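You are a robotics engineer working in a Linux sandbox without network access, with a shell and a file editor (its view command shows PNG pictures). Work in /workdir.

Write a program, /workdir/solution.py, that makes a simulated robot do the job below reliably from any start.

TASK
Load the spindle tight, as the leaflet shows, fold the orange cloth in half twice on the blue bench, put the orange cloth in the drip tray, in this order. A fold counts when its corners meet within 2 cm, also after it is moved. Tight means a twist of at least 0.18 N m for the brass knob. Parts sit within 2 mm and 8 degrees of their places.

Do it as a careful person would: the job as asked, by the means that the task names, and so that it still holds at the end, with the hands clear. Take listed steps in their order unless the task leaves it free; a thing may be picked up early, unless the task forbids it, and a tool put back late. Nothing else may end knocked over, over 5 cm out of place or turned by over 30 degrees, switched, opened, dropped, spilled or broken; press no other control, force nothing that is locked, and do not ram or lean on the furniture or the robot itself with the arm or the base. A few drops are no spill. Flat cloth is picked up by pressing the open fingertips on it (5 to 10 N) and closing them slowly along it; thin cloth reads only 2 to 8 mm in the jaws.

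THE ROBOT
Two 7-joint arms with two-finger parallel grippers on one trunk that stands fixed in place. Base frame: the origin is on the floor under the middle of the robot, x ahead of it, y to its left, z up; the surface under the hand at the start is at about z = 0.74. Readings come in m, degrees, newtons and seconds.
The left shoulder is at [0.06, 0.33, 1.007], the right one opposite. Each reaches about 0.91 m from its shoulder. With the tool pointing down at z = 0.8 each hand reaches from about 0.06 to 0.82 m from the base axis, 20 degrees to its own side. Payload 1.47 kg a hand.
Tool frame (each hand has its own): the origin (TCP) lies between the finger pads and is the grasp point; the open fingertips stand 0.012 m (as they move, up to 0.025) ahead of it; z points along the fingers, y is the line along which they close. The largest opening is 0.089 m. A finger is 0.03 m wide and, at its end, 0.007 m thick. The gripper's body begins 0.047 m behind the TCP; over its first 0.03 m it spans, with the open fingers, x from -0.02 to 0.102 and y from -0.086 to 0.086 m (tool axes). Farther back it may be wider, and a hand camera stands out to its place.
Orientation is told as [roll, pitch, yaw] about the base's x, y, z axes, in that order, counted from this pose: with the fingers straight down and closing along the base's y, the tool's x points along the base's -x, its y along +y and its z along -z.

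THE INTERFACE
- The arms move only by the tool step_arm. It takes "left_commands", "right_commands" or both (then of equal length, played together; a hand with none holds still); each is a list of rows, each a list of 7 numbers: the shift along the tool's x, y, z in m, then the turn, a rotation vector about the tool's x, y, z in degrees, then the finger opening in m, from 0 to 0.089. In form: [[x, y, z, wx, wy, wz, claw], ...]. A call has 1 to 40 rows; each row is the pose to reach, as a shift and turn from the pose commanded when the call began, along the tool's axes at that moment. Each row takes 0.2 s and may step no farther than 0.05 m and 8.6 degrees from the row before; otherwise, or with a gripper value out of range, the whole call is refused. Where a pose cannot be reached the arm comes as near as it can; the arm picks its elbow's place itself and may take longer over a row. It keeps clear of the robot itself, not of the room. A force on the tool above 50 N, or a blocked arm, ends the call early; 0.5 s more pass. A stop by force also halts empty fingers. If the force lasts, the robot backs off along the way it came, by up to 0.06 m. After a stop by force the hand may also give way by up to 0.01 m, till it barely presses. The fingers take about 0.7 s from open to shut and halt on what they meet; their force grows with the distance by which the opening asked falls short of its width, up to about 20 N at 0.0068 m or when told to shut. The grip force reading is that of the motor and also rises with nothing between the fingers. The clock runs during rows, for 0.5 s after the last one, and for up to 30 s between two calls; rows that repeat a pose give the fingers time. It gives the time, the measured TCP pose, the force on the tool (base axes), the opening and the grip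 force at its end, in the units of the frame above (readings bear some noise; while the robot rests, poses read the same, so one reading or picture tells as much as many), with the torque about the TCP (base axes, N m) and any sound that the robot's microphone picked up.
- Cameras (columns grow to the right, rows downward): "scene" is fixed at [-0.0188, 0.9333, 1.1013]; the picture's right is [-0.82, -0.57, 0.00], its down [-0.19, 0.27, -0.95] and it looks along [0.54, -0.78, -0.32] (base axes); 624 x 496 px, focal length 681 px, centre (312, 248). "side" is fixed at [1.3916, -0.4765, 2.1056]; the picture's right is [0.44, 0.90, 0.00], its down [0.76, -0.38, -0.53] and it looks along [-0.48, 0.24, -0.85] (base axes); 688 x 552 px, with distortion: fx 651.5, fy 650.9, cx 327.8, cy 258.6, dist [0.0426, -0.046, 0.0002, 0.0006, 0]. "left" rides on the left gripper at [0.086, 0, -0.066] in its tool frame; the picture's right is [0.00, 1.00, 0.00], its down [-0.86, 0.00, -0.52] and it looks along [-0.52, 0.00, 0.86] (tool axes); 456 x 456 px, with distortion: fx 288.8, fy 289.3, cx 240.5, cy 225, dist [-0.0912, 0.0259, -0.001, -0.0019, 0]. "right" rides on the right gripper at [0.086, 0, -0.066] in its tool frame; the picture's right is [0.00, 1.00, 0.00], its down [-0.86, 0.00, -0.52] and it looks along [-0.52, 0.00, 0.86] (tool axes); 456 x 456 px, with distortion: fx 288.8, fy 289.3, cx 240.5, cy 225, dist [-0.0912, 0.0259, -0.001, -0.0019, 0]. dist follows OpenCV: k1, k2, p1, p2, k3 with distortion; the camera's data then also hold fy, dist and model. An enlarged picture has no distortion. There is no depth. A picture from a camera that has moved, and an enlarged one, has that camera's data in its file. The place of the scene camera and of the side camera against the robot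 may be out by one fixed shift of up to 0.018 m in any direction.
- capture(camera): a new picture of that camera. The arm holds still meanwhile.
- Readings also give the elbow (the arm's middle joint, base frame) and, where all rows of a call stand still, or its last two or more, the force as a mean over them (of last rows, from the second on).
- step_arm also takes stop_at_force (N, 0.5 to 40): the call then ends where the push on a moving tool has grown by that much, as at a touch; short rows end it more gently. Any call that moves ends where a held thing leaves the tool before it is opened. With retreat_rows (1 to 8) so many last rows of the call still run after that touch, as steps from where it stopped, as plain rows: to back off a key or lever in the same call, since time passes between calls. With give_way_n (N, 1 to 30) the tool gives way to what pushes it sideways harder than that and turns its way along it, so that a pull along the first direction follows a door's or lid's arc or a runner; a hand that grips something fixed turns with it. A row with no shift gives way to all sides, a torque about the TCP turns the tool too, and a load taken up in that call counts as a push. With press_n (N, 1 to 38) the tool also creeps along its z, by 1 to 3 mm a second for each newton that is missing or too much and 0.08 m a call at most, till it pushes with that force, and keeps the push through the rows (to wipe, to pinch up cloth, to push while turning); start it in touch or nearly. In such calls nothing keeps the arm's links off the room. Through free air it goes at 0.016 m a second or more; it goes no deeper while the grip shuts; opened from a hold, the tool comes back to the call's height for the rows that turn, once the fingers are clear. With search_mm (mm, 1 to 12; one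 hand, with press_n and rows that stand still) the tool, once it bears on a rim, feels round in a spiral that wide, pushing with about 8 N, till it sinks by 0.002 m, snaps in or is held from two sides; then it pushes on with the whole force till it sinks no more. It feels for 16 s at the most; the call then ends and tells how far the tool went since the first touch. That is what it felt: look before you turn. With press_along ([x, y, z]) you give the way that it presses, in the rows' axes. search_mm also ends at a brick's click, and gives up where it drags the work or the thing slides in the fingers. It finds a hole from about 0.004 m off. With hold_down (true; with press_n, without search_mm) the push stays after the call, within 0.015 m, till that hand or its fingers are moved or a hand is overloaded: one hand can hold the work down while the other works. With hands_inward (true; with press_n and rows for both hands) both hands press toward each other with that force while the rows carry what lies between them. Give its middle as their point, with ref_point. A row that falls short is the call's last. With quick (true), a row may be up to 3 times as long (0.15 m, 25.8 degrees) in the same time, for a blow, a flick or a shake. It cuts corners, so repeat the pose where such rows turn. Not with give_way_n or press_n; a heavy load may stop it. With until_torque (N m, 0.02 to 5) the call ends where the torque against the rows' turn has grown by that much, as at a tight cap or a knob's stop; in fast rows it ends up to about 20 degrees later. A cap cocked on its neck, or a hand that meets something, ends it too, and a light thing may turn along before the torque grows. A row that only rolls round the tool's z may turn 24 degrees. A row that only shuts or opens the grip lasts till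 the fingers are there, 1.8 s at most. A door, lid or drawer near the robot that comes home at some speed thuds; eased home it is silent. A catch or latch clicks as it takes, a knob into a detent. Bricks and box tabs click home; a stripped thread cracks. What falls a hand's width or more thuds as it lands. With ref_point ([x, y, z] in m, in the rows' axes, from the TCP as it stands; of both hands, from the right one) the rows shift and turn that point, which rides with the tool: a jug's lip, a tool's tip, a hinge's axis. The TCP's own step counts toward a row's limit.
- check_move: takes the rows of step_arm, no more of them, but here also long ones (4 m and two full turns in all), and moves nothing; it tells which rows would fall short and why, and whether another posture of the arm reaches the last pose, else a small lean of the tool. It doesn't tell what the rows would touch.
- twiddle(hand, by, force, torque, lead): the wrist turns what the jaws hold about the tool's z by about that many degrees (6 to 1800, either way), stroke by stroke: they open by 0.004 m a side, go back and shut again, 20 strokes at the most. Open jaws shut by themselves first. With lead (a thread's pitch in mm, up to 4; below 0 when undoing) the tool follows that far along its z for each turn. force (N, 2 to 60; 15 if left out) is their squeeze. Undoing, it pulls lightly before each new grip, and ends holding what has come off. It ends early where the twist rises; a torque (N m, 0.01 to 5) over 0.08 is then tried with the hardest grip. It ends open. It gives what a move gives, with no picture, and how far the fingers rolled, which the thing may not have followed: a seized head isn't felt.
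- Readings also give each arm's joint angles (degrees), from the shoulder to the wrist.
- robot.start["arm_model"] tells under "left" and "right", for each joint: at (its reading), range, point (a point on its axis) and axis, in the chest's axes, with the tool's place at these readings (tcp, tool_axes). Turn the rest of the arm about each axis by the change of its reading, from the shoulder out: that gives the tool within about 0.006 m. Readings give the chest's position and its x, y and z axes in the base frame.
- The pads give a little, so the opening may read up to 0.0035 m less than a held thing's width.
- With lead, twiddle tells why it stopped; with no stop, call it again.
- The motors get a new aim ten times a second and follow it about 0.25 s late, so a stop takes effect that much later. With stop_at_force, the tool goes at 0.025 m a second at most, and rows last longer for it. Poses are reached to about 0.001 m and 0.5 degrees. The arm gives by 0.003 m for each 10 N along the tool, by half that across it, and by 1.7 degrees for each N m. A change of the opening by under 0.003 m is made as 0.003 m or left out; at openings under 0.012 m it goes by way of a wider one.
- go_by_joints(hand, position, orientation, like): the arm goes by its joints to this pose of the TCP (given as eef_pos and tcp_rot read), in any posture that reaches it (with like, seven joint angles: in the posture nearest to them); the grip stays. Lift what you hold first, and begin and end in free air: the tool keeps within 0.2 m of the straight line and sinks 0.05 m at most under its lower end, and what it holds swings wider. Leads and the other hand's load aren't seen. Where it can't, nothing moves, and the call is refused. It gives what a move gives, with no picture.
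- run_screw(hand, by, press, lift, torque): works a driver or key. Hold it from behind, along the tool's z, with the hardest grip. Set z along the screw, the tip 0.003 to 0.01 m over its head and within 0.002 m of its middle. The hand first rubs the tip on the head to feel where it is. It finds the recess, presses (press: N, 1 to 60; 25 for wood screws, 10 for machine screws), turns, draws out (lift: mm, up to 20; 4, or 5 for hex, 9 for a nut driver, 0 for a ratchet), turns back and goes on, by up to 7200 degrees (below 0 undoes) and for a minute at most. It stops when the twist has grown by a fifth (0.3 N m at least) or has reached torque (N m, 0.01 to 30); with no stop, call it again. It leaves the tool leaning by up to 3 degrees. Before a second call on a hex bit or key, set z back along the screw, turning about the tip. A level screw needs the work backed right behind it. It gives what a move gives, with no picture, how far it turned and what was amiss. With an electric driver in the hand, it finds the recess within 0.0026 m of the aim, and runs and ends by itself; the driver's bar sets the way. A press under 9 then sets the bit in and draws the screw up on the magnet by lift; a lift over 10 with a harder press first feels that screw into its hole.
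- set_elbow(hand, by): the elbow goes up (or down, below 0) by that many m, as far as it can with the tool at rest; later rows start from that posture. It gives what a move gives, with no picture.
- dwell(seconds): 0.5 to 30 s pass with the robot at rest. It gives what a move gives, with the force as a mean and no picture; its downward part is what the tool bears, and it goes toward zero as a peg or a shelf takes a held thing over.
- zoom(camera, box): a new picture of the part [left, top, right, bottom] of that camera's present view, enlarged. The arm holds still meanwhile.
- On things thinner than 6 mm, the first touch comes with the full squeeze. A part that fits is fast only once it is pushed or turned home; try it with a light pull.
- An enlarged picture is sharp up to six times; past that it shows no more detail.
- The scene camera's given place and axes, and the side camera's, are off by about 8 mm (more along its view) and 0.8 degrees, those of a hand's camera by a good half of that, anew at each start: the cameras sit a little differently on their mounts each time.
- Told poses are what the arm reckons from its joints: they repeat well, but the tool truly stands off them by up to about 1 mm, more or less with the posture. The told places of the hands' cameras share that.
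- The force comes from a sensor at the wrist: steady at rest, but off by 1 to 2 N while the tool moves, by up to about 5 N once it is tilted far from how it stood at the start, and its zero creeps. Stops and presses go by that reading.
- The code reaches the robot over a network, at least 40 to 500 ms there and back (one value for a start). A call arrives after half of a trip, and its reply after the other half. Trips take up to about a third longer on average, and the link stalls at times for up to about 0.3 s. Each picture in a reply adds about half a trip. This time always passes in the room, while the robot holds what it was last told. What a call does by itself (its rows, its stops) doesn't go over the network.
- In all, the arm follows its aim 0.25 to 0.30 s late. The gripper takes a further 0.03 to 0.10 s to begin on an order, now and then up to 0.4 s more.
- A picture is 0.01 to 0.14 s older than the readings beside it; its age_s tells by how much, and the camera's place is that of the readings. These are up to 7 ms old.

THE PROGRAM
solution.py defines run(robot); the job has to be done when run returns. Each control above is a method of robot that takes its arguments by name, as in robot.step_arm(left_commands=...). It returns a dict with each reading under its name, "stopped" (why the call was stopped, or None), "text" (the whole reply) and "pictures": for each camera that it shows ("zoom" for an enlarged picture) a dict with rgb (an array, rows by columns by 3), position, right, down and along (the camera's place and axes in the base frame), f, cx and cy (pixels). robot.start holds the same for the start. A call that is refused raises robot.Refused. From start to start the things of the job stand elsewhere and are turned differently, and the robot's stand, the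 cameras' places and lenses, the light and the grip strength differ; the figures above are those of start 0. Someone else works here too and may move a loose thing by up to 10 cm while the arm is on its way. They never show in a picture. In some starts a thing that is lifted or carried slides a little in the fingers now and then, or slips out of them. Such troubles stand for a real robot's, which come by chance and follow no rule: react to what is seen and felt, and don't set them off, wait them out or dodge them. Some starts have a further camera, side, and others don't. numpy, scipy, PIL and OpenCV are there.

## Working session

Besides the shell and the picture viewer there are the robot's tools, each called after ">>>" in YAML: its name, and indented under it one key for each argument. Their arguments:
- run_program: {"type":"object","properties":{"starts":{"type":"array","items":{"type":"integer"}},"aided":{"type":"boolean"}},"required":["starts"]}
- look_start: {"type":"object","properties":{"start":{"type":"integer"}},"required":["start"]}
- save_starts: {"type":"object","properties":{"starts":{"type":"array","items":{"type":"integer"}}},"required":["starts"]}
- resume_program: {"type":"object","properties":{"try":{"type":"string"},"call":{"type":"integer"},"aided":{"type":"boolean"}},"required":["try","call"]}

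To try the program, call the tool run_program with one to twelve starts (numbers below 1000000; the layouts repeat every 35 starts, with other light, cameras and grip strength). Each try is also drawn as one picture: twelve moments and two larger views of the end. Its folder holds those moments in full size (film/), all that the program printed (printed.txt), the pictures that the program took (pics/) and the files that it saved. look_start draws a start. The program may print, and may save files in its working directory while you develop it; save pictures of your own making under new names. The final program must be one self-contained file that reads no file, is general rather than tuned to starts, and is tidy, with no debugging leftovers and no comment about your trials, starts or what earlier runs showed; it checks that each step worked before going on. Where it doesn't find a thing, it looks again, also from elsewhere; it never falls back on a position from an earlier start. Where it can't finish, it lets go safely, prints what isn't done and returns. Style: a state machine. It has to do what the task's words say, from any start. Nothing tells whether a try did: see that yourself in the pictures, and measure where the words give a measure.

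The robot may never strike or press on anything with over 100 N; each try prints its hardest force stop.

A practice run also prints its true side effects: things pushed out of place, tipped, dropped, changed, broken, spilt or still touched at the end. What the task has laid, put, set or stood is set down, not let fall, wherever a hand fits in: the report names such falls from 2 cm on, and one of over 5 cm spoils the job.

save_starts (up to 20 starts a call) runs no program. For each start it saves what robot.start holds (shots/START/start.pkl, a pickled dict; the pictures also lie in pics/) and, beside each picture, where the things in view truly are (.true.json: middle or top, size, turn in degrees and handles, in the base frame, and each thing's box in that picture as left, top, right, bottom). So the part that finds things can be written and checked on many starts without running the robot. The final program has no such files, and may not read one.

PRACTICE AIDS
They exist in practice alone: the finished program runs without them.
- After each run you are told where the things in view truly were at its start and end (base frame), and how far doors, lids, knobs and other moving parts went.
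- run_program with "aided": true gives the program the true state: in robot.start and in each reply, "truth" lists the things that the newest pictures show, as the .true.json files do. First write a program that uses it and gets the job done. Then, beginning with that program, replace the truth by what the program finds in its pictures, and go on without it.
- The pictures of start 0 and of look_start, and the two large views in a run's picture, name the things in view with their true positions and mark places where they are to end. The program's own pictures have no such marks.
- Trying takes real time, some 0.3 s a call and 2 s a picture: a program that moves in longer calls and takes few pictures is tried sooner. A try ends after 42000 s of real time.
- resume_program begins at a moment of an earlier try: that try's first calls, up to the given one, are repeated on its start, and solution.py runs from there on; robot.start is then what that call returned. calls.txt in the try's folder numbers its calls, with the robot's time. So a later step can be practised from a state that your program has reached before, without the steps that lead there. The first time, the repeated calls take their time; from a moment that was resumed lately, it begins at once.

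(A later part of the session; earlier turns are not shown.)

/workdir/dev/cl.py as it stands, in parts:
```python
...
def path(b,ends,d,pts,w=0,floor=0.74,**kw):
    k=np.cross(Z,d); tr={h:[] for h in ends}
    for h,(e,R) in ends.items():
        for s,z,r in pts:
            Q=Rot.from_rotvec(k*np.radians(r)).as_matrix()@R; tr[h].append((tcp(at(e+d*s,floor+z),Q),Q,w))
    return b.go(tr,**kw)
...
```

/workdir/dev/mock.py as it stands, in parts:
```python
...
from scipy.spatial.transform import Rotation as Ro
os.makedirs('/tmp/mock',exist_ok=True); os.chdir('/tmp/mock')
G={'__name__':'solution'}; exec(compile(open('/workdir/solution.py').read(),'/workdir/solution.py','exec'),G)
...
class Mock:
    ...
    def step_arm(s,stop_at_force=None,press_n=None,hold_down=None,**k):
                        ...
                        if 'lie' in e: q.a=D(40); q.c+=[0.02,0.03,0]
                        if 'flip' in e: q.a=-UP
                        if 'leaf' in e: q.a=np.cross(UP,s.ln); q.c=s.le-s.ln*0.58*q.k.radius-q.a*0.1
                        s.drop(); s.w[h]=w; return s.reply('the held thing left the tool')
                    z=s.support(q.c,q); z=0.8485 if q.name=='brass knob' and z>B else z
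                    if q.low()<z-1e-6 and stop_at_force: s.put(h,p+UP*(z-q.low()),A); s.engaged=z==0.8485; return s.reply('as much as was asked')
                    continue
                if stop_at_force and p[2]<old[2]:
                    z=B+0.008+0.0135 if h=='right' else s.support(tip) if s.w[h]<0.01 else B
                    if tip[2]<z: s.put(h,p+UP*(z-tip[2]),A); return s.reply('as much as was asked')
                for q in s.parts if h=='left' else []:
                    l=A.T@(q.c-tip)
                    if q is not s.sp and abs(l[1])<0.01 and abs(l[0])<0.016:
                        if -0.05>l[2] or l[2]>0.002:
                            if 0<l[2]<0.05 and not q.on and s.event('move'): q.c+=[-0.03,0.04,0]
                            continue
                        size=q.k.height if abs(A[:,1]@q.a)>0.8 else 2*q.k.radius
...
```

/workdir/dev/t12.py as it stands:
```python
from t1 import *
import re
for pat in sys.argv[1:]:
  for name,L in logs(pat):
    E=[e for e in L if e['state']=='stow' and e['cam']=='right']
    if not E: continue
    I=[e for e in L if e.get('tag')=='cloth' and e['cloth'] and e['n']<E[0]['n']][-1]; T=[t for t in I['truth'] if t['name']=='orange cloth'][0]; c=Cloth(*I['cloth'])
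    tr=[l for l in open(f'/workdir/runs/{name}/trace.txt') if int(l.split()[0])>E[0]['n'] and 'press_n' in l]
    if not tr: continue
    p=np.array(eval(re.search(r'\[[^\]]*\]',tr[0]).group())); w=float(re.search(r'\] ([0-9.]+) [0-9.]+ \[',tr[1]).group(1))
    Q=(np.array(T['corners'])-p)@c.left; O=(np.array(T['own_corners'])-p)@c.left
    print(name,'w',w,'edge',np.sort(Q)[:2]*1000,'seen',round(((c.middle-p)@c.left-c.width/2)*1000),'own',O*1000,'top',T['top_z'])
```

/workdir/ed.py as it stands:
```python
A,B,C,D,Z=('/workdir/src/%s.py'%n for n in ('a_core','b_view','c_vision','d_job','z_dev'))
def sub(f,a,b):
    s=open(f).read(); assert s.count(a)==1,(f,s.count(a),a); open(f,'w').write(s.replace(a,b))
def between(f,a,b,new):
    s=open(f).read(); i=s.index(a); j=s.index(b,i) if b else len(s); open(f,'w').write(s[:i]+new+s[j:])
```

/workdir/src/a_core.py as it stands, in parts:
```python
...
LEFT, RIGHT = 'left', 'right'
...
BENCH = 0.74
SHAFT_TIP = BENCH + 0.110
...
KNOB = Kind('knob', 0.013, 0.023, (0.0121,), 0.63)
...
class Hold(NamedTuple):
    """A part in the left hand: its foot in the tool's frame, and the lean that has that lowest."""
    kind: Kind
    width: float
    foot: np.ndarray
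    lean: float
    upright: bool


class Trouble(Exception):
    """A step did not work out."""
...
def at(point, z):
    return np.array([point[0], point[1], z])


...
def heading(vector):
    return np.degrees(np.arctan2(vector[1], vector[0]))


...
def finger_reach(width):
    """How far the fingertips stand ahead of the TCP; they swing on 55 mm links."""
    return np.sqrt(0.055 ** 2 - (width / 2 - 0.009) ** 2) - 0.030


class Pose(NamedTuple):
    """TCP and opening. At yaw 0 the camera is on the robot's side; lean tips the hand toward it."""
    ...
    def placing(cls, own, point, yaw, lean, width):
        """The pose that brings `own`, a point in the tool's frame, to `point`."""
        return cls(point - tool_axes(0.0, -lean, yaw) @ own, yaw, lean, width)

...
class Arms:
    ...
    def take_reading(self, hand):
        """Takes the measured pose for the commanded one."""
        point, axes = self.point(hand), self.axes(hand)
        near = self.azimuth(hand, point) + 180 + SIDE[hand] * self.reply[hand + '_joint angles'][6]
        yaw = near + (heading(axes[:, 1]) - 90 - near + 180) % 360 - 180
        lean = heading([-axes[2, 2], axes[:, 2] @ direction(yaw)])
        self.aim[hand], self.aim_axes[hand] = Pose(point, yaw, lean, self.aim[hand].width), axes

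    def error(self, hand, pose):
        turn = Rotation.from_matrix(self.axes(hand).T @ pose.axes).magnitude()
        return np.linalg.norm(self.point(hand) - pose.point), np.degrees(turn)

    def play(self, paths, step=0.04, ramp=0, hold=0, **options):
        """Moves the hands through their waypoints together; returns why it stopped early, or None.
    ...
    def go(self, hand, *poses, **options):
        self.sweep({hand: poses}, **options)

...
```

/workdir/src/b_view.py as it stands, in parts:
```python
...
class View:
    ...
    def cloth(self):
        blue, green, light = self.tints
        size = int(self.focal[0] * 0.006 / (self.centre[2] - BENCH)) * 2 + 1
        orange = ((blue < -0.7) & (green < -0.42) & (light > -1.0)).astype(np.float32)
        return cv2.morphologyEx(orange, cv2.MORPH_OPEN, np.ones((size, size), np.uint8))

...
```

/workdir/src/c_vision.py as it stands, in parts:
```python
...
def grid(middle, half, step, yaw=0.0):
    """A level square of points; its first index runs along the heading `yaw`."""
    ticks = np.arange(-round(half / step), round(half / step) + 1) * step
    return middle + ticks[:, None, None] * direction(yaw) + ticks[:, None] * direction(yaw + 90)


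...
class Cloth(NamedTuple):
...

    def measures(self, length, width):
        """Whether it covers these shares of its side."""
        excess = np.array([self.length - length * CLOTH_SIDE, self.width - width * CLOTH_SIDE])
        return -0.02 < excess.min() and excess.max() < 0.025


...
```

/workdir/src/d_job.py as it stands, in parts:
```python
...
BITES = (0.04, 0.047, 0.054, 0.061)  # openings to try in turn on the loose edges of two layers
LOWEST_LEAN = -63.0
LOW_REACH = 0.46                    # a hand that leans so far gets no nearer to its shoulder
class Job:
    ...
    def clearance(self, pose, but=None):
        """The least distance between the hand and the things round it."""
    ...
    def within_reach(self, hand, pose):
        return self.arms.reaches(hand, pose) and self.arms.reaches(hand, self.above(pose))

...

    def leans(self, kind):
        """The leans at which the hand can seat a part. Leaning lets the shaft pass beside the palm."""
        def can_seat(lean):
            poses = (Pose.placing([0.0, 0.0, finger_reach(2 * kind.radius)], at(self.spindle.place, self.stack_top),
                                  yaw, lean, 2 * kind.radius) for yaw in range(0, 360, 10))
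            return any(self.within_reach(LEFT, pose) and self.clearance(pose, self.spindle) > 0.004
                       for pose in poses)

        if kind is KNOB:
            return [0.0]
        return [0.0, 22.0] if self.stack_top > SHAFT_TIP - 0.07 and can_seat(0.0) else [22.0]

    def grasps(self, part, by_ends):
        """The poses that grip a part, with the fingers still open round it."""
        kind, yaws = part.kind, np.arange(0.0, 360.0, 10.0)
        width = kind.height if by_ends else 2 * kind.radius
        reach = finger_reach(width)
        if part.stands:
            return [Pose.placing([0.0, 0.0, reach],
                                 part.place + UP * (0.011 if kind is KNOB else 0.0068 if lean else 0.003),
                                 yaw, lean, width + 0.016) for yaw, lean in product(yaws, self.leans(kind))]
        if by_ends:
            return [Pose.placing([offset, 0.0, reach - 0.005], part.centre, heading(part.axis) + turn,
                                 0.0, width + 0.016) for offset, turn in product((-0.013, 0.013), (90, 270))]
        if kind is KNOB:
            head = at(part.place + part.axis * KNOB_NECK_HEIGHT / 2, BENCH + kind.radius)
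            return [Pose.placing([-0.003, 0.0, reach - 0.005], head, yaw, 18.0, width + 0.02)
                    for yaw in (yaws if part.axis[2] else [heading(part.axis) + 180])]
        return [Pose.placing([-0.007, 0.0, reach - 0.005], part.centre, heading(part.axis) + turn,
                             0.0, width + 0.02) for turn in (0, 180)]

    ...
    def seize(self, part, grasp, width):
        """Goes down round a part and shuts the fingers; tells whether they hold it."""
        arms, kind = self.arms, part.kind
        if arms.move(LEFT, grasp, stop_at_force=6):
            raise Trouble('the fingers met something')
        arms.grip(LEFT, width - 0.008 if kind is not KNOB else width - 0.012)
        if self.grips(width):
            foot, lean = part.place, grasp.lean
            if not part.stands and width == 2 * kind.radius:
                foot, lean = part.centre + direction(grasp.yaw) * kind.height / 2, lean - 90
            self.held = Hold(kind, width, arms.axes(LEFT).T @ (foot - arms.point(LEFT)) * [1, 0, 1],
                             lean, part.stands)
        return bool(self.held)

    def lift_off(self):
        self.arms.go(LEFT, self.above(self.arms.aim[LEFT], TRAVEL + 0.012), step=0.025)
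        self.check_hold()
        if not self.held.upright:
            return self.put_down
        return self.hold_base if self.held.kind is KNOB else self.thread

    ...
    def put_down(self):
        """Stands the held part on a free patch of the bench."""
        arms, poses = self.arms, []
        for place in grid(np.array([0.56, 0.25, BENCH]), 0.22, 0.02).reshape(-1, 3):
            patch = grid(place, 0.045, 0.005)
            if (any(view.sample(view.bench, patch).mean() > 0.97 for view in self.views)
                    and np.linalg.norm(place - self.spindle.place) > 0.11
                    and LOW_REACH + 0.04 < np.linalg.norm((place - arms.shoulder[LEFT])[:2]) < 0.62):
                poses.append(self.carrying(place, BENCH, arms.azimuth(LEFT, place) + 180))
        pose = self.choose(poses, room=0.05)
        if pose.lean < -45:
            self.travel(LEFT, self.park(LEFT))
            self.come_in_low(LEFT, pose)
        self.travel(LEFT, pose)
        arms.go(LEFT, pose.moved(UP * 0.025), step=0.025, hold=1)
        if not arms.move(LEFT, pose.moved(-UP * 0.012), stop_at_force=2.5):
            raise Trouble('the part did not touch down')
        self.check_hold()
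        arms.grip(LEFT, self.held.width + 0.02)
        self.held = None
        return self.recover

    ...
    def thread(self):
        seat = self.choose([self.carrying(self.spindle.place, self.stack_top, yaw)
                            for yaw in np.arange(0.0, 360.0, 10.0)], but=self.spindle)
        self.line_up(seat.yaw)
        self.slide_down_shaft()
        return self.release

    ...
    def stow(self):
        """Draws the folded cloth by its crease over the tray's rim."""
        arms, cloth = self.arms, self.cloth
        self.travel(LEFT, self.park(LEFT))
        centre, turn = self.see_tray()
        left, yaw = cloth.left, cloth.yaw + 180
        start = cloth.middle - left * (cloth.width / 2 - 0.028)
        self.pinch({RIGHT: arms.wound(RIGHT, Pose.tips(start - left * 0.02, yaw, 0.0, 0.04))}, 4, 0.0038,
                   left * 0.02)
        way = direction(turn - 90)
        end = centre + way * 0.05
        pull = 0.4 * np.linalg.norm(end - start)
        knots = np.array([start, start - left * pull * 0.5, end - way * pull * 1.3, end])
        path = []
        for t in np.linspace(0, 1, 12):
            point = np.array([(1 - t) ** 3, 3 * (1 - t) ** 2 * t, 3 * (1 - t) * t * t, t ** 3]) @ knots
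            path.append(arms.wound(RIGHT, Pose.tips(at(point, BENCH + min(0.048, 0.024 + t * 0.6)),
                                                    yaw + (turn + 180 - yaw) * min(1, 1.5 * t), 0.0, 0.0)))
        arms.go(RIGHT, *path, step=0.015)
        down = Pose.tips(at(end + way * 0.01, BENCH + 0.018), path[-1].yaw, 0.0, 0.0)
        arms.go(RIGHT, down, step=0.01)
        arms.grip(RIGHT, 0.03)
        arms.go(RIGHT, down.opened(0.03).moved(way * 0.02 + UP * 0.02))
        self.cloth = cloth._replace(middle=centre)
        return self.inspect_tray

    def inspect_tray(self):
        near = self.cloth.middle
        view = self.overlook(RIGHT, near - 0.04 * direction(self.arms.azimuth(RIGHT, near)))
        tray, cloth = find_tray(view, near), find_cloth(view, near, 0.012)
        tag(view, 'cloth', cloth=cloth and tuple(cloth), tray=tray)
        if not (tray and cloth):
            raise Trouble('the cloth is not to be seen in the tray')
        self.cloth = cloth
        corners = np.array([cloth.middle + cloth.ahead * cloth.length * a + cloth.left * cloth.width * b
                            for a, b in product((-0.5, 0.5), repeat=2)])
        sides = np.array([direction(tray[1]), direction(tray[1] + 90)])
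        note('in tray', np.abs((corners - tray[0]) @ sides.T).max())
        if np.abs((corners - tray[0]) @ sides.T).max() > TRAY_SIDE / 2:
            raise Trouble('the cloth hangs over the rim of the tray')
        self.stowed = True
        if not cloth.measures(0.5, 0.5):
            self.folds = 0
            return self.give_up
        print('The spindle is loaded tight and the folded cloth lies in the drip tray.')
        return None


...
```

>>> resume_program:
  try: "040_start21"
  call: 254
  aided: true

```text
start 21: the program ran to its end; ended at 711 s after 45 calls; force stops 0; side effects: none; picture: runs/049_start21/film.png
truly, at the start (base frame, m): dipping spindle middle [0.578, 0.078, 0.795], turned -85.0 degrees; white spacer middle [0.424, 0.077, 0.747], turned -66.0 degrees; large stator middle [0.587, 0.183, 0.75], turned -30.0 degrees; white spacer middle [0.549, 0.334, 0.747], turned 18.0 degrees; medium stator middle [0.496, 0.217, 0.748], turned -167.0 degrees; white spacer middle [0.561, 0.242, 0.747], turned 39.0 degrees; small stator middle [0.384, 0.285, 0.747], turned -23.0 degrees; brass knob middle [0.391, 0.225, 0.751], turned -39.0 degrees; orange cloth middle [0.48, -0.182, 0.741], its own corners [[0.338, -0.031, 0.741], [0.325, -0.319, 0.741], [0.623, -0.333, 0.741], [0.632, -0.049, 0.741]], 100% lying open; blue bench top [0.65, -0.15, 0.74], turned -90.0 degrees; drip tray top [0.6, -0.472, 0.744], turned -106.0 degrees; leaflet middle [0.809, 0.112, 0.873], turned -97.0 degrees
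truly, at the end (base frame, m): dipping spindle middle [0.582, 0.078, 0.795], turned -86.0 degrees; large stator middle [0.582, 0.078, 0.772], turned -31.0 degrees; white spacer middle [0.582, 0.078, 0.82], turned 16.0 degrees; medium stator middle [0.582, 0.078, 0.804], turned -168.0 degrees; white spacer middle [0.582, 0.078, 0.789], turned 37.0 degrees; small stator middle [0.582, 0.079, 0.834], turned -26.0 degrees; brass knob middle [0.582, 0.078, 0.853], turned -100.0 degrees; orange cloth middle [0.602, -0.472, 0.748], its own corners [[0.691, -0.421, 0.748], [0.682, -0.42, 0.747], [0.684, -0.428, 0.745], [0.689, -0.429, 0.75]], 27% lying open; blue bench top [0.65, -0.15, 0.74], turned -90.0 degrees; drip tray top [0.6, -0.472, 0.744], turned -106.0 degrees; drip tray middle [0.6, -0.472, 0.75], turned -106.0 degrees
```

```bash
cd /workdir; grep -v "^\[\|^plan" runs/049_start21/dbg.txt | cut -c1-150
```

```text
cloth [ 0.464 -0.185] yaw -5 size [149.1, 292.3] own [[68, 150], [69, -145], [69, -145], [67, 142]] near 8 far 295
pinch [0.0036, 0.0043]
cloth [ 0.469 -0.162] yaw -8 size [152.4, 153.0] own [[70, 77], [60, 75], [66, 64], [74, 62]] near 10 far 19
tray [ 0.602 -0.466] -16.5 err [2.2, 6.1] 0
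pinch [0.0048]
cloth [ 0.602 -0.469] yaw -16 size [151.2, 148.3] own [[72, 71], [63, 69], [67, 62], [72, 62]] near 8 far 12
tray [ 0.604 -0.47 ] -15.0 err [4.3, 2.4] 1
in tray 0.0795
PRINT The spindle is loaded tight and the folded cloth lies in the drip tray.
seats [] spot errs [0.0, 0.0] time 709.8 pics 7
```

```bash
cd /workdir && cat > /tmp/e3.py <<'E'
import sys; sys.path.insert(0,'/workdir')
from ed import *
between(D,"    def leans(self, kind):","    def grasps(",
'''    def leans(self, part):
        """The leans at which to take a standing part. Leaning lets the shaft pass beside the palm."""
        def can_plumb(point, but):
            width = 2 * part.kind.radius
            poses = (Pose.placing([0.0, 0.0, finger_reach(width)], point, yaw, 0.0, width) for yaw in YAWS)
            return any(self.within_reach(LEFT, pose) and self.clearance(pose, but) > 0.004 for pose in poses)

        if part.kind is KNOB:
            return [0.0] if can_plumb(part.centre, part) or part.place[2] > BENCH else [22.0]
        high_enough = self.stack_top > SHAFT_TIP - 0.07
        return [0.0, 22.0] if high_enough and can_plumb(at(self.spindle.place, self.stack_top), self.spindle) else [22.0]

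''')
sub(D,"        kind, yaws = part.kind, np.arange(0.0, 360.0, 10.0)\n","        kind = part.kind\n")
sub(D,"product(yaws, self.leans(kind))","product(YAWS, self.leans(part))")
sub(D,"for yaw in (yaws if part.axis[2]","for yaw in (YAWS if part.axis[2]")
sub(D,"for yaw in np.arange(0.0, 360.0, 10.0)], but=self.spindle)","for yaw in YAWS], but=self.spindle)")
sub(D,"LOWEST_LEAN = -63.0","YAWS = np.arange(0.0, 360.0, 10.0)\nLOWEST_LEAN = -63.0")
sub(D,"                             lean, part.stands)","                             lean, part.stands and not (kind is KNOB and lean))")
sub(A,"    upright: bool","    fit_to_load: bool")
sub(D,"if not self.held.upright:","if not self.held.fit_to_load:")
E
python3 /tmp/e3.py; python3 - <<'E'
s=open('/workdir/dev/mock.py').read()
s=s.replace("z=B+0.008+0.0135 if h=='right' else","z=(B+0.008+0.0135 if A[2,2]>-0.7 else B) if h=='right' else")
s=s.replace("os.makedirs('/tmp/mock',exist_ok=True); os.chdir('/tmp/mock')","W=os.environ.get('MOCKDIR','/tmp/mock'); os.makedirs(W,exist_ok=True); os.chdir(W)")
open('/workdir/dev/mock.py','w').write(s)
E
./bld a_core b_view c_vision d_job z_dev; time ./mk2 25
```

```text
stack ['white spacer', 'large stator', 'white spacer', 'medium stator', 'white spacer', 'small stator', 'brass knob'] unused events []
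wake survey seen 2 views 7 missing [] maxerr 7 
calibra calibration misfit 0.7107
calibration misfit 0.7069
fix [2.8, -2.3, 5.7] [ 0.2  -0.17  0.12]
survey seen 2 views 7 missing [] maxerr 1 
fetch thread fetch thread fetch thread fetch thread fetch thread fetch thread fetch put_dow recover survey seen 2 views 1 missing [] maxerr 1 
fetch hold_ba start_k screw_d knob top 0.0
inspect cloth [ 0.415 -0.115] yaw 4 size [299.8, 289.0]
fold_on inspect cloth [ 0.46  -0.115] yaw 4 size [151.1, 288.0]
fold_ag plan ['left', 'right'] 0.0 6
inspect cloth [ 0.459 -0.075] yaw 4 size [150.4, 145.2]
stow inspect cloth [ 0.497 -0.448] yaw 10 size [148.0, 153.8]
in tray 0.0775
PRINT The spindle is loaded tight and the folded cloth lies in the drip tray.
seats [0.0, 0.0, -0.0, -0.0, 0.0, 0.0] spot errs [0.1, 0.4] time 265 pics 74
real	0m12.458s
user	0m12.376s
sys	0m0.206s
```

```bash
cd /workdir && cat > mall <<'E'
#!/bin/bash
# mall [events]: the mock on all layouts
cd /workdir; export OMP_NUM_THREADS=1 OPENBLAS_NUM_THREADS=1
one() { n=$1; shift; MOCKDIR=/tmp/mock$n python3 dev/mock.py $n "$@" >/tmp/mock_$n.out 2>&1; echo "$n $(grep -c put_down /tmp/mock$n/dbg.txt)p $(grep '^plan' /tmp/mock$n/dbg.txt | tail -1 | sed "s/plan \['\(.\)[^]]*\]/\1/") $(grep 'PRINT\|rror\|Traceback' /tmp/mock$n/dbg.txt | sed 's/PRINT The spindle is loaded.*/OK/; s/PRINT //' | uniq -c | sed 's/^ *1 //; s/^ *//' | tr '\n' ';' | cut -c1-200)"; }
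export -f one; seq 0 34 | xargs -P2 -I{} bash -c "one {} $*" | sort -n | tr '\n' '|'
E
chmod +x mall; ./mall
```

```text
0 0p l 0.0 6 OK;|1 0p l 0.0 6 OK;|2 0p l 0.0 6 OK;|3 0p l 0.0 6 OK;|4 0p l 0.0 6 OK;|5 0p l 0.0 6 OK;|6 0p l 0.0 6 OK;|7 0p l 0.0 6 OK;|8 0p l 0.0 6 OK;|9 0p l 0.0 6 OK;|10 0p l 0.0 6 OK;|11 0p l 0.0 6 OK;|12 0p l 0.0 6 OK;|13 0p l 0.0 6 OK;|14 0p l 0.0 6 OK;|15 0p l 0.0 6 OK;|16 0p l 0.0 6 OK;|17 0p l 0.0 6 OK;|18 0p l 0.0 6 OK;|19 0p l 0.0 6 OK;|20 0p l 0.0 6 OK;|21 0p l 0.0 6 OK;|22 0p l 0.0 6 OK;|23 0p l 0.0 6 OK;|24 0p l 0.0 6 OK;|25 1p l 0.0 6 OK;|26 0p l 0.0 6 OK;|27 0p l 0.0 6 OK;|28 23p  11 put_down: there is no room for the hand;letting go: there is no room for the hand;Not done: the spindle is not loaded tight; the cloth is not folded twice; the cloth is not in the drip tray.;|29 0p l 0.0 6 OK;|30 0p l 0.0 6 OK;|31 0p l 0.0 6 OK;|32 0p l 0.0 6 OK;|33 0p l 0.0 6 OK;|34 0p l 0.0 6 OK;|
```

```bash
cd /workdir && cat > /tmp/e4.py <<'E'
import sys; sys.path.insert(0,'/workdir')
from ed import *
sub(D,'''        for place in grid(np.array([0.56, 0.25, BENCH]), 0.22, 0.02).reshape(-1, 3):
''','''        nearest = LOW_REACH + 0.04 if self.held.lean < -45 else 0.3
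        for place in grid(np.array([0.5, 0.25, BENCH]), 0.32, 0.02).reshape(-1, 3):
''')
sub(D,"and LOW_REACH + 0.04 < np.linalg.norm((place - arms.shoulder[LEFT])[:2]) < 0.62):","and nearest < np.linalg.norm((place - arms.shoulder[LEFT])[:2]) < 0.66):")
E
python3 /tmp/e4.py; ./bld a_core b_view c_vision d_job z_dev; ./mk2 28 | tail -12 | cut -c1-200; ./mall slip1lie slip6lie | sed 's/ l 0.0 6//g; s/lift_off: the held thing left the tool;//g'
```

```text
recover survey seen 8 views 0 missing ['knob'] maxerr 1 
feel_st fetch PRINT fetch: the knob is nowhere to be seen
recover survey seen 8 views 0 missing ['knob'] maxerr 1 
feel_st fetch PRINT fetch: the knob is nowhere to be seen
recover survey seen 8 views 0 missing ['knob'] maxerr 1 
feel_st fetch PRINT fetch: the knob is nowhere to be seen
recover survey seen 8 views 0 missing ['knob'] maxerr 1 
feel_st fetch PRINT fetch: the knob is nowhere to be seen
recover survey seen 8 views 0 missing ['knob'] maxerr 1 
feel_st fetch PRINT fetch: the knob is nowhere to be seen
give_up PRINT Not done: the spindle is not loaded tight; the cloth is not folded twice; the cloth is not in the drip tray.
seats [0.0, 0.0, -0.0, -0.0, 0.0, 0.0] spot errs [0.0, 0.3] time 491 pics 174
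0 2p 2 OK;|1 2p 2 OK;|2 2p 2 OK;|3 2p 2 OK;|4 2p 2 OK;|5 2p 2 OK;|6 1p  2 10 fetch: there is no room for the hand;Not done: the spindle is not loaded tight; the cloth is not folded twice; the cloth is not in the drip tray.;|7 2p 2 OK;|8 2p 2 OK;|9 2p 2 OK;|10 2p 2 OK;|11 3p 2 OK;|12 2p 2 OK;|13 2p 2 OK;|14 2p 2 OK;|15 2p 2 OK;|16 2p 2 OK;|17 3p 2 OK;|18 3p 2 OK;|19 2p 2 OK;|20 2p 2 OK;|21 2p 2 OK;|22 2p 2 OK;|23 2p 2 OK;|24 2p 2 OK;|25 3p 2 OK;|26 2p 2 OK;|27 2p 2 OK;|28 3p 2 OK;|29 2p 2 OK;|30 2p 2 OK;|31 2p 2 OK;|32 1p  2 10 fetch: there is no room for the hand;Not done: the spindle is not loaded tight; the cloth is not folded twice; the cloth is not in the drip tray.;|33 2p 2 OK;|34 2p 2 OK;|
```

```bash
cd /workdir && sed -i "s/^print('stack'.*/print('stack',len([p for p in m.parts if p.on]),'loose',[(p.name,p.c.round(3).tolist(),p.a.round(1).tolist()) for p in m.parts if not p.on and ('-v' in sys.argv)],'leaflet',m.le.round(2),m.ln.round(2),'unused',m.ev)/" dev/mock.py; python3 dev/mock.py 28 -v | cut -c1-400;  python3 dev/mock.py 6 slip1lie slip6lie -v| cut -c1-500; python3 dev/mock.py 32 slip1lie slip6lie -v | cut -c1-500; grep -n "put_down" -A4 /tmp/mock28/dbg.txt | head -3
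```

```text
stack 6 loose [('dipping spindle', [0.468, 0.16, 0.744], [0.0, 0.0, 1.0]), ('brass knob', [0.28, 0.55, 0.752], [0.0, 0.0, 1.0])] leaflet [0.62 0.27 0.74] [1.   0.05 0.  ] unused ['-v']
stack 3 loose [('dipping spindle', [0.567, 0.241, 0.744], [0.0, 0.0, 1.0]), ('white spacer', [0.623, 0.531, 0.747], [-0.0, -0.0, -1.0]), ('medium stator', [0.273, 0.266, 0.76], [0.8, 0.6, 0.0]), ('small stator', [0.315, 0.12, 0.747], [0.0, 0.0, 1.0]), ('brass knob', [0.239, 0.103, 0.752], [0.0, 0.0, 1.0])] leaflet [0.66 0.27 0.74] [ 0.99 -0.12  0.  ] unused ['-v']
stack 3 loose [('dipping spindle', [0.373, 0.216, 0.744], [0.0, 0.0, 1.0]), ('white spacer', [0.583, 0.25, 0.747], [-0.0, -0.0, -1.0]), ('medium stator', [0.304, 0.289, 0.76], [0.8, 0.6, 0.0]), ('small stator', [0.451, 0.44, 0.747], [0.0, 0.0, 1.0]), ('brass knob', [0.438, 0.366, 0.752], [0.0, 0.0, 1.0])] leaflet [0.65 0.19 0.74] [0.99 0.14 0.  ] unused ['-v']
17:[80] put_down 80
18-[86] recover 86
19-[94] survey 94
```

```bash
cd /workdir && cat > /tmp/e5.py <<'E'
import sys; sys.path.insert(0,'/workdir')
from ed import *
sub(D,"grid(np.array([0.5, 0.25, BENCH]), 0.32, 0.02)","grid(np.array([0.56, 0.2, BENCH]), 0.26, 0.02)")
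sub(D,'''            return [Pose.placing([offset, 0.0, reach - 0.005], part.centre, heading(part.axis) + turn,
                                 0.0, width + 0.016) for offset, turn in product((-0.013, 0.013), (90, 270))]''',
'''            return [Pose.placing([offset, 0.0, reach - depth], part.centre, heading(part.axis) + turn, lean, width + 0.016)
                    for offset, depth, lean in ((-0.013, 0.005, 0.0), (0.013, 0.005, 0.0), (0.0, 0.001, 22.0))
                    for turn in (90, 270)]''')
E
python3 /tmp/e5.py; ./bld a_core b_view c_vision d_job z_dev; for a in "28" "25" "6 slip1lie slip6lie" "32 slip1lie slip6lie"; do ./mk2 $a | grep PRINT | sed 's/.*PRINT//' | cut -c1-50 | tr '\n' ';'; echo; done; ./tr 040_start27 232 240 | cut -c1-170
```

```text
 The spindle is loaded tight and the folded cloth ;
 The spindle is loaded tight and the folded cloth ;
 lift_off: the held thing left the tool; lift_off: the held thing left the tool; The spindle is loaded tight and the folded cloth ;
 lift_off: the held thing left the tool; lift_off: the held thing left the tool; fetch: there is no room for the hand; fetch: there is no room for the hand; fetch: there is no room for the hand; fetch: there is no room for the hand; fetch: there is no room for the hand; fetch: there is no room for the hand; fetch: there is no room for the hand; fetch: there is no room for the hand; fetch: there is no room for the hand; fetch: there is no room for the hand; Not done: the spindle is not loaded tight; the cl;
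232 306.2  l 1 {'sf': 3.5} [0.6795,0.1664,0.8867] [0.1,-0.1,-34.5] [2.1,-0.3,-0.3] 0.0257 28.2 [42,45,-41,76,29,70,145] S 1 : the force 
233 307.7  l 20 {'press_n': 4} [0.6793,0.1664,0.8866] [0.0,-0.1,-53.0] [-1.7,-0.3,0.7] 0.0257 27.6 [40,44,-37,76,26,69,128] S 4 : the held 
234 312.3  l 20 {'press_n': 4} [0.6779,0.1677,0.8859] [0.0,0.0,156.9] [-5.2,0.4,2.7] 0.0257 27.7 [21,38,-9,77,6,65,-12] 
235 313.6  l 3  [0.678,0.1676,0.8859] [0.0,-0.2,156.8] [-1.9,0.9,-3.5] 0.0257 28.0 [21,38,-9,77,6,66,-12] 
236 314.9  l 3  [0.678,0.1676,0.886] [0.0,-0.2,156.8] [-1.6,1.2,-8.9] 0.0257 28.2 [21,38,-9,77,6,66,-12] 
237 315.7  l 1  [0.6781,0.1676,0.886] [0.0,-0.2,156.8] [-4.3,2.0,-3.2] 0.0257 28.0 [21,38,-8,77,6,66,-12] 
238 318.1  l 1  [0.6777,0.1674,0.8864] [-0.1,-0.1,156.8] [0.1,-0.2,0.5] 0.0401 0.0 [21,38,-8,77,6,65,-12] 
239 321.7  l 15  [0.6792,0.1671,0.8794] [0.3,0.0,-97.8] [0.4,-0.4,0.7] 0.0401 0.2 [33,41,-26,78,18,66,87] 
240 322.6  l 1  [0.6797,0.1666,0.8796] [-0.1,-0.2,-98.0] [0.4,-0.2,0.5] 0.0559 0.1 [32,41,-26,77,18,66,87] 
```

```bash
cd /workdir && python3 - <<'E'
import sys; sys.path.insert(0,'/workdir')
from ed import *
between(A,"        stopped = self.play(paths, **options)\n        if stopped:\n            raise Trouble(stopped)","    def go(self",
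'''        for remainder in (paths, {hand: [poses[-1]] * 2 for hand, poses in paths.items()}):
            stopped = self.play(remainder, **options)
            if stopped:
                raise Trouble(stopped)
            errors = np.array([self.error(hand, poses[-1]) for hand, poses in paths.items()])
            if (errors < [0.01, 3]).all():
                return
        for hand in paths:
            self.take_reading(hand)
        raise Trouble('an arm fell short')

''')
E
for r in 042_start0 042_start21 042_start4 040_start27 040_start30; do grep "^cloth" runs/$r/dbg.txt | tail -2 | sed 's/cloth \[[^]]*\]//'; done; python3 dev/t12.py '04[029]*' 2>&1 | tail -12; grep " r " runs/042_start0/trace.txt | tail -9 | cut -c1-140
```

```text
 yaw -7 size [145.5, 148.3] own [[67, 71], [64, 69], [68, 57], [64, 68]] near 12 far 14
 yaw 7 size [146.0, 147.0] own [[72, 78], [70, 77], [73, 71], [77, 55]] near 17 far 23
 yaw -6 size [150.8, 154.8] own [[72, 73], [68, 72], [74, 58], [71, 67]] near 10 far 15
 yaw -15 size [147.8, 146.2] own [[70, 71], [66, 71], [71, 62], [68, 66]] near 7 far 11
 yaw 3 size [145.4, 151.7] own [[63, 79], [61, 73], [78, 52], [72, 64]] near 13 far 31
 yaw 11 size [147.4, 157.3] own [[58, 87], [57, 87], [72, 71], [66, 67]] near 9 far 22
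 yaw 0 size [151.5, 153.0] own [[72, 74], [67, 71], [69, 62], [69, 71]] near 9 far 13
 yaw 15 size [151.8, 150.7] own [[75, 71], [71, 70], [73, 62], [71, 67]] near 8 far 10
 yaw 2 size [151.5, 153.2] own [[71, 74], [64, 71], [69, 60], [69, 70]] near 11 far 14
 yaw 27 size [149.0, 147.9] own [[65, 70], [60, 70], [64, 61], [61, 65]] near 7 far 9
040_start0 w 0.0029 edge [-1.6 -1.6] seen -8 own [127.6 157.5 126.1 135.2] top 0.761
040_start16 w 0.0056 edge [-4.8 -4.2] seen -9 own [140.9 139.3 129.6 137.6] top 0.757
040_start21 w 0.006 edge [-1.5 -1. ] seen -8 own [145.6 140.4 125.6 138.9] top 0.765
040_start27 w 0.0055 edge [-4.9 -1.9] seen -9 own [141.1 138.1 129.1 138.1] top 0.758
040_start30 w 0.0068 edge [-3.5 -0.1] seen -8 own [142.7 140.  128.7 138.8] top 0.758
042_start0 w 0.0043 edge [-8.6 -6.3] seen -8 own [137.6 135.1 123.5 134.1] top 0.76
042_start4 w 0.0043 edge [-7.5 -6. ] seen -8 own [146.8 140.9 120.  131.3] top 0.767
042_start21 w 0.0048 edge [-3.7 -2.7] seen -8 own [142.2 140.7 127.3 136. ] top 0.758
042_start27 w 0.0053 edge [-4.9  0.1] seen -9 own [140.1 139.1 127.1 135.1] top 0.758
049_start21 w 0.0048 edge [-3.8 -3.3] seen -8 own [145.1 142.8 132.4 130.5] top 0.756
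106 230.0 step_arm r 1 {'stop_at_force': 6} [0.4786, -0.1806, 0.7759] [0.2, 0.1, 172.7] [0.5, 0.1, 0.2] 0.0396 0.1 [-24, 20, 42, 133, -25, 3
107 232.0 step_arm r 7 {'press_n': 4} [0.4786, -0.1802, 0.7674] [0.0, 0.1, 172.9] [-0.8, 0.0, 4.8] 0.0401 0.4 [-23, 22, 41, 133, -27, 33, 46
108 235.4 step_arm r 14 {'press_n': 4} [0.4815, -0.1609, 0.7682] [-0.3, 0.4, 173.0] [0.3, -1.0, 4.5] 0.0043 19.8 [-20, 23, 40, 131, -27, 33,
109 236.7 step_arm r 3  [0.4803, -0.1602, 0.7846] [-0.2, 0.2, 173.1] [0.3, -0.1, 0.0] 0.0041 20.0 [-22, 20, 43, 132, -24, 35, 46] 
110 243.5 step_arm r 30  [0.4967, -0.5018, 0.813] [0.2, 0.1, -172.7] [0.2, 0.2, 0.0] 0.0041 19.8 [-56, 16, 35, 128, -15, 39, -18] 
111 244.9 step_arm r 4  [0.4984, -0.5121, 0.7828] [0.2, 0.1, -172.7] [0.2, -0.1, 0.5] 0.0041 19.5 [-54, 21, 32, 127, -19, 36, -16] 
112 246.2 step_arm r 1  [0.4982, -0.5118, 0.7826] [0.2, 0.0, -172.7] [0.1, 0.0, 0.3] 0.03 0.1 [-54, 21, 32, 127, -19, 36, -16] 
113 247.0 step_arm r 1  [0.5016, -0.5302, 0.8034] [0.2, 0.1, -172.7] [0.3, 0.2, 0.3] 0.03 0.0 [-56, 20, 32, 124, -17, 39, -20] 
114 249.8 step_arm r 10  [0.4162, -0.4304, 1.0689] [0.3, 30.7, 164.2] [0.5, 0.2, 0.4] 0.0888 0.0 [-53, -52, 28, 147, 36, 54, -28] 
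```

```bash
cd /workdir && cat dev/t12.py; python3 dev/t12.py '03[5-9]*' 2>&1 | cut -c1-75 | tail -24
```

```text
from t1 import *
import re
for pat in sys.argv[1:]:
  for name,L in logs(pat):
    E=[e for e in L if e['state']=='stow' and e['cam']=='right']
    if not E: continue
    I=[e for e in L if e.get('tag')=='cloth' and e['cloth'] and e['n']<E[0]['n']][-1]; T=[t for t in I['truth'] if t['name']=='orange cloth'][0]; c=Cloth(*I['cloth'])
    tr=[l for l in open(f'/workdir/runs/{name}/trace.txt') if int(l.split()[0])>E[0]['n'] and 'press_n' in l]
    if not tr: continue
    p=np.array(eval(re.search(r'\[[^\]]*\]',tr[0]).group())); w=float(re.search(r'\] ([0-9.]+) [0-9.]+ \[',tr[1]).group(1))
    Q=(np.array(T['corners'])-p)@c.left; O=(np.array(T['own_corners'])-p)@c.left
    print(name,'w',w,'edge',np.sort(Q)[:2]*1000,'seen',round(((c.middle-p)@c.left-c.width/2)*1000),'own',O*1000,'top',T['top_z'])
036_start0 w 0.0024 edge [-10.3  -8.2] seen -9 own [174.7 152.8 121.2 138.3
036_start4 w 0.0065 edge [-3.9  0. ] seen -9 own [142.6 139.  128.8 136.7] 
036_start5 w 0.0057 edge [-4.  -3.4] seen -10 own [143.6 140.4 127.7 137.6]
036_start6 w 0.0063 edge [-4.1 -1.6] seen -9 own [142.4 137.8 127.3 136.5] 
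038_start0 w 0.0113 edge [-11.   -9.7] seen -11 own [135.2 132.9 118.2 129.
038_start1 w 0.0029 edge [-21.6  38.8] seen -10 own [76.3 64.1 38.8 70.9] t
038_start4 w 0.0104 edge [-10.9  -7.7] seen -10 own [136.2 132.6 123.4 132.
038_start5 w 0.0053 edge [-7.  -4.1] seen -11 own [139.6 137.4 128.  135.9]
038_start10 w 0.0052 edge [-7.3 -7.3] seen -10 own [138.  136.7 122.1 133.1
038_start15 w 0.0047 edge [-6.6 -5.9] seen -10 own [144.8 138.2 125.6 135.6
038_start16 w 0.0064 edge [-10.5  -6.7] seen -11 own [135.8 130.2 118.7 134
038_start25 w 0.0024 edge [-7.8 22.6] seen -10 own [47.9 32.2 22.6 69.1] to
038_start29 w 0.0056 edge [-4.8 -0.7] seen -11 own [142.9 139.2 130.  138.3
038_start33 w 0.0055 edge [-6.4 -0.4] seen -11 own [142.6 140.6 129.6 136.6
039_start3 w 0.0052 edge [-5.  -3.7] seen -9 own [141.4 138.7 129.6 138.5] 
039_start13 w 0.005 edge [-7.4 -4.5] seen -9 own [139.3 135.5 127.9 135.7] 
039_start21 w 0.0043 edge [-3.9  1.3] seen -8 own [149.  145.5 126.2 137. ]
```

```bash
cd /workdir && python3 - <<'E'
import sys; sys.path.insert(0,'/workdir')
from ed import *
sub(D,"(cloth.width / 2 - 0.028)","(cloth.width / 2 - 0.027)")
sub(D,"if not cloth.measures(0.5, 0.5):","if not cloth.measures(0.5, 0.5, 0.014):")
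sub(C,"def measures(self, length, width):","def measures(self, length, width, slack=0.03):")
sub(C,"return -0.02 < excess.min() and excess.max() < 0.025","return -0.02 < excess.min() and excess.max() < slack")
E
./bld a_core b_view c_vision d_job z_dev; ./mk2 3 | tail -2
```

```text
PRINT The spindle is loaded tight and the folded cloth lies in the drip tray.
seats [0.0, 0.0, -0.0, -0.0, 0.0, 0.0] spot errs [0.0, 0.3] time 241 pics 67
```

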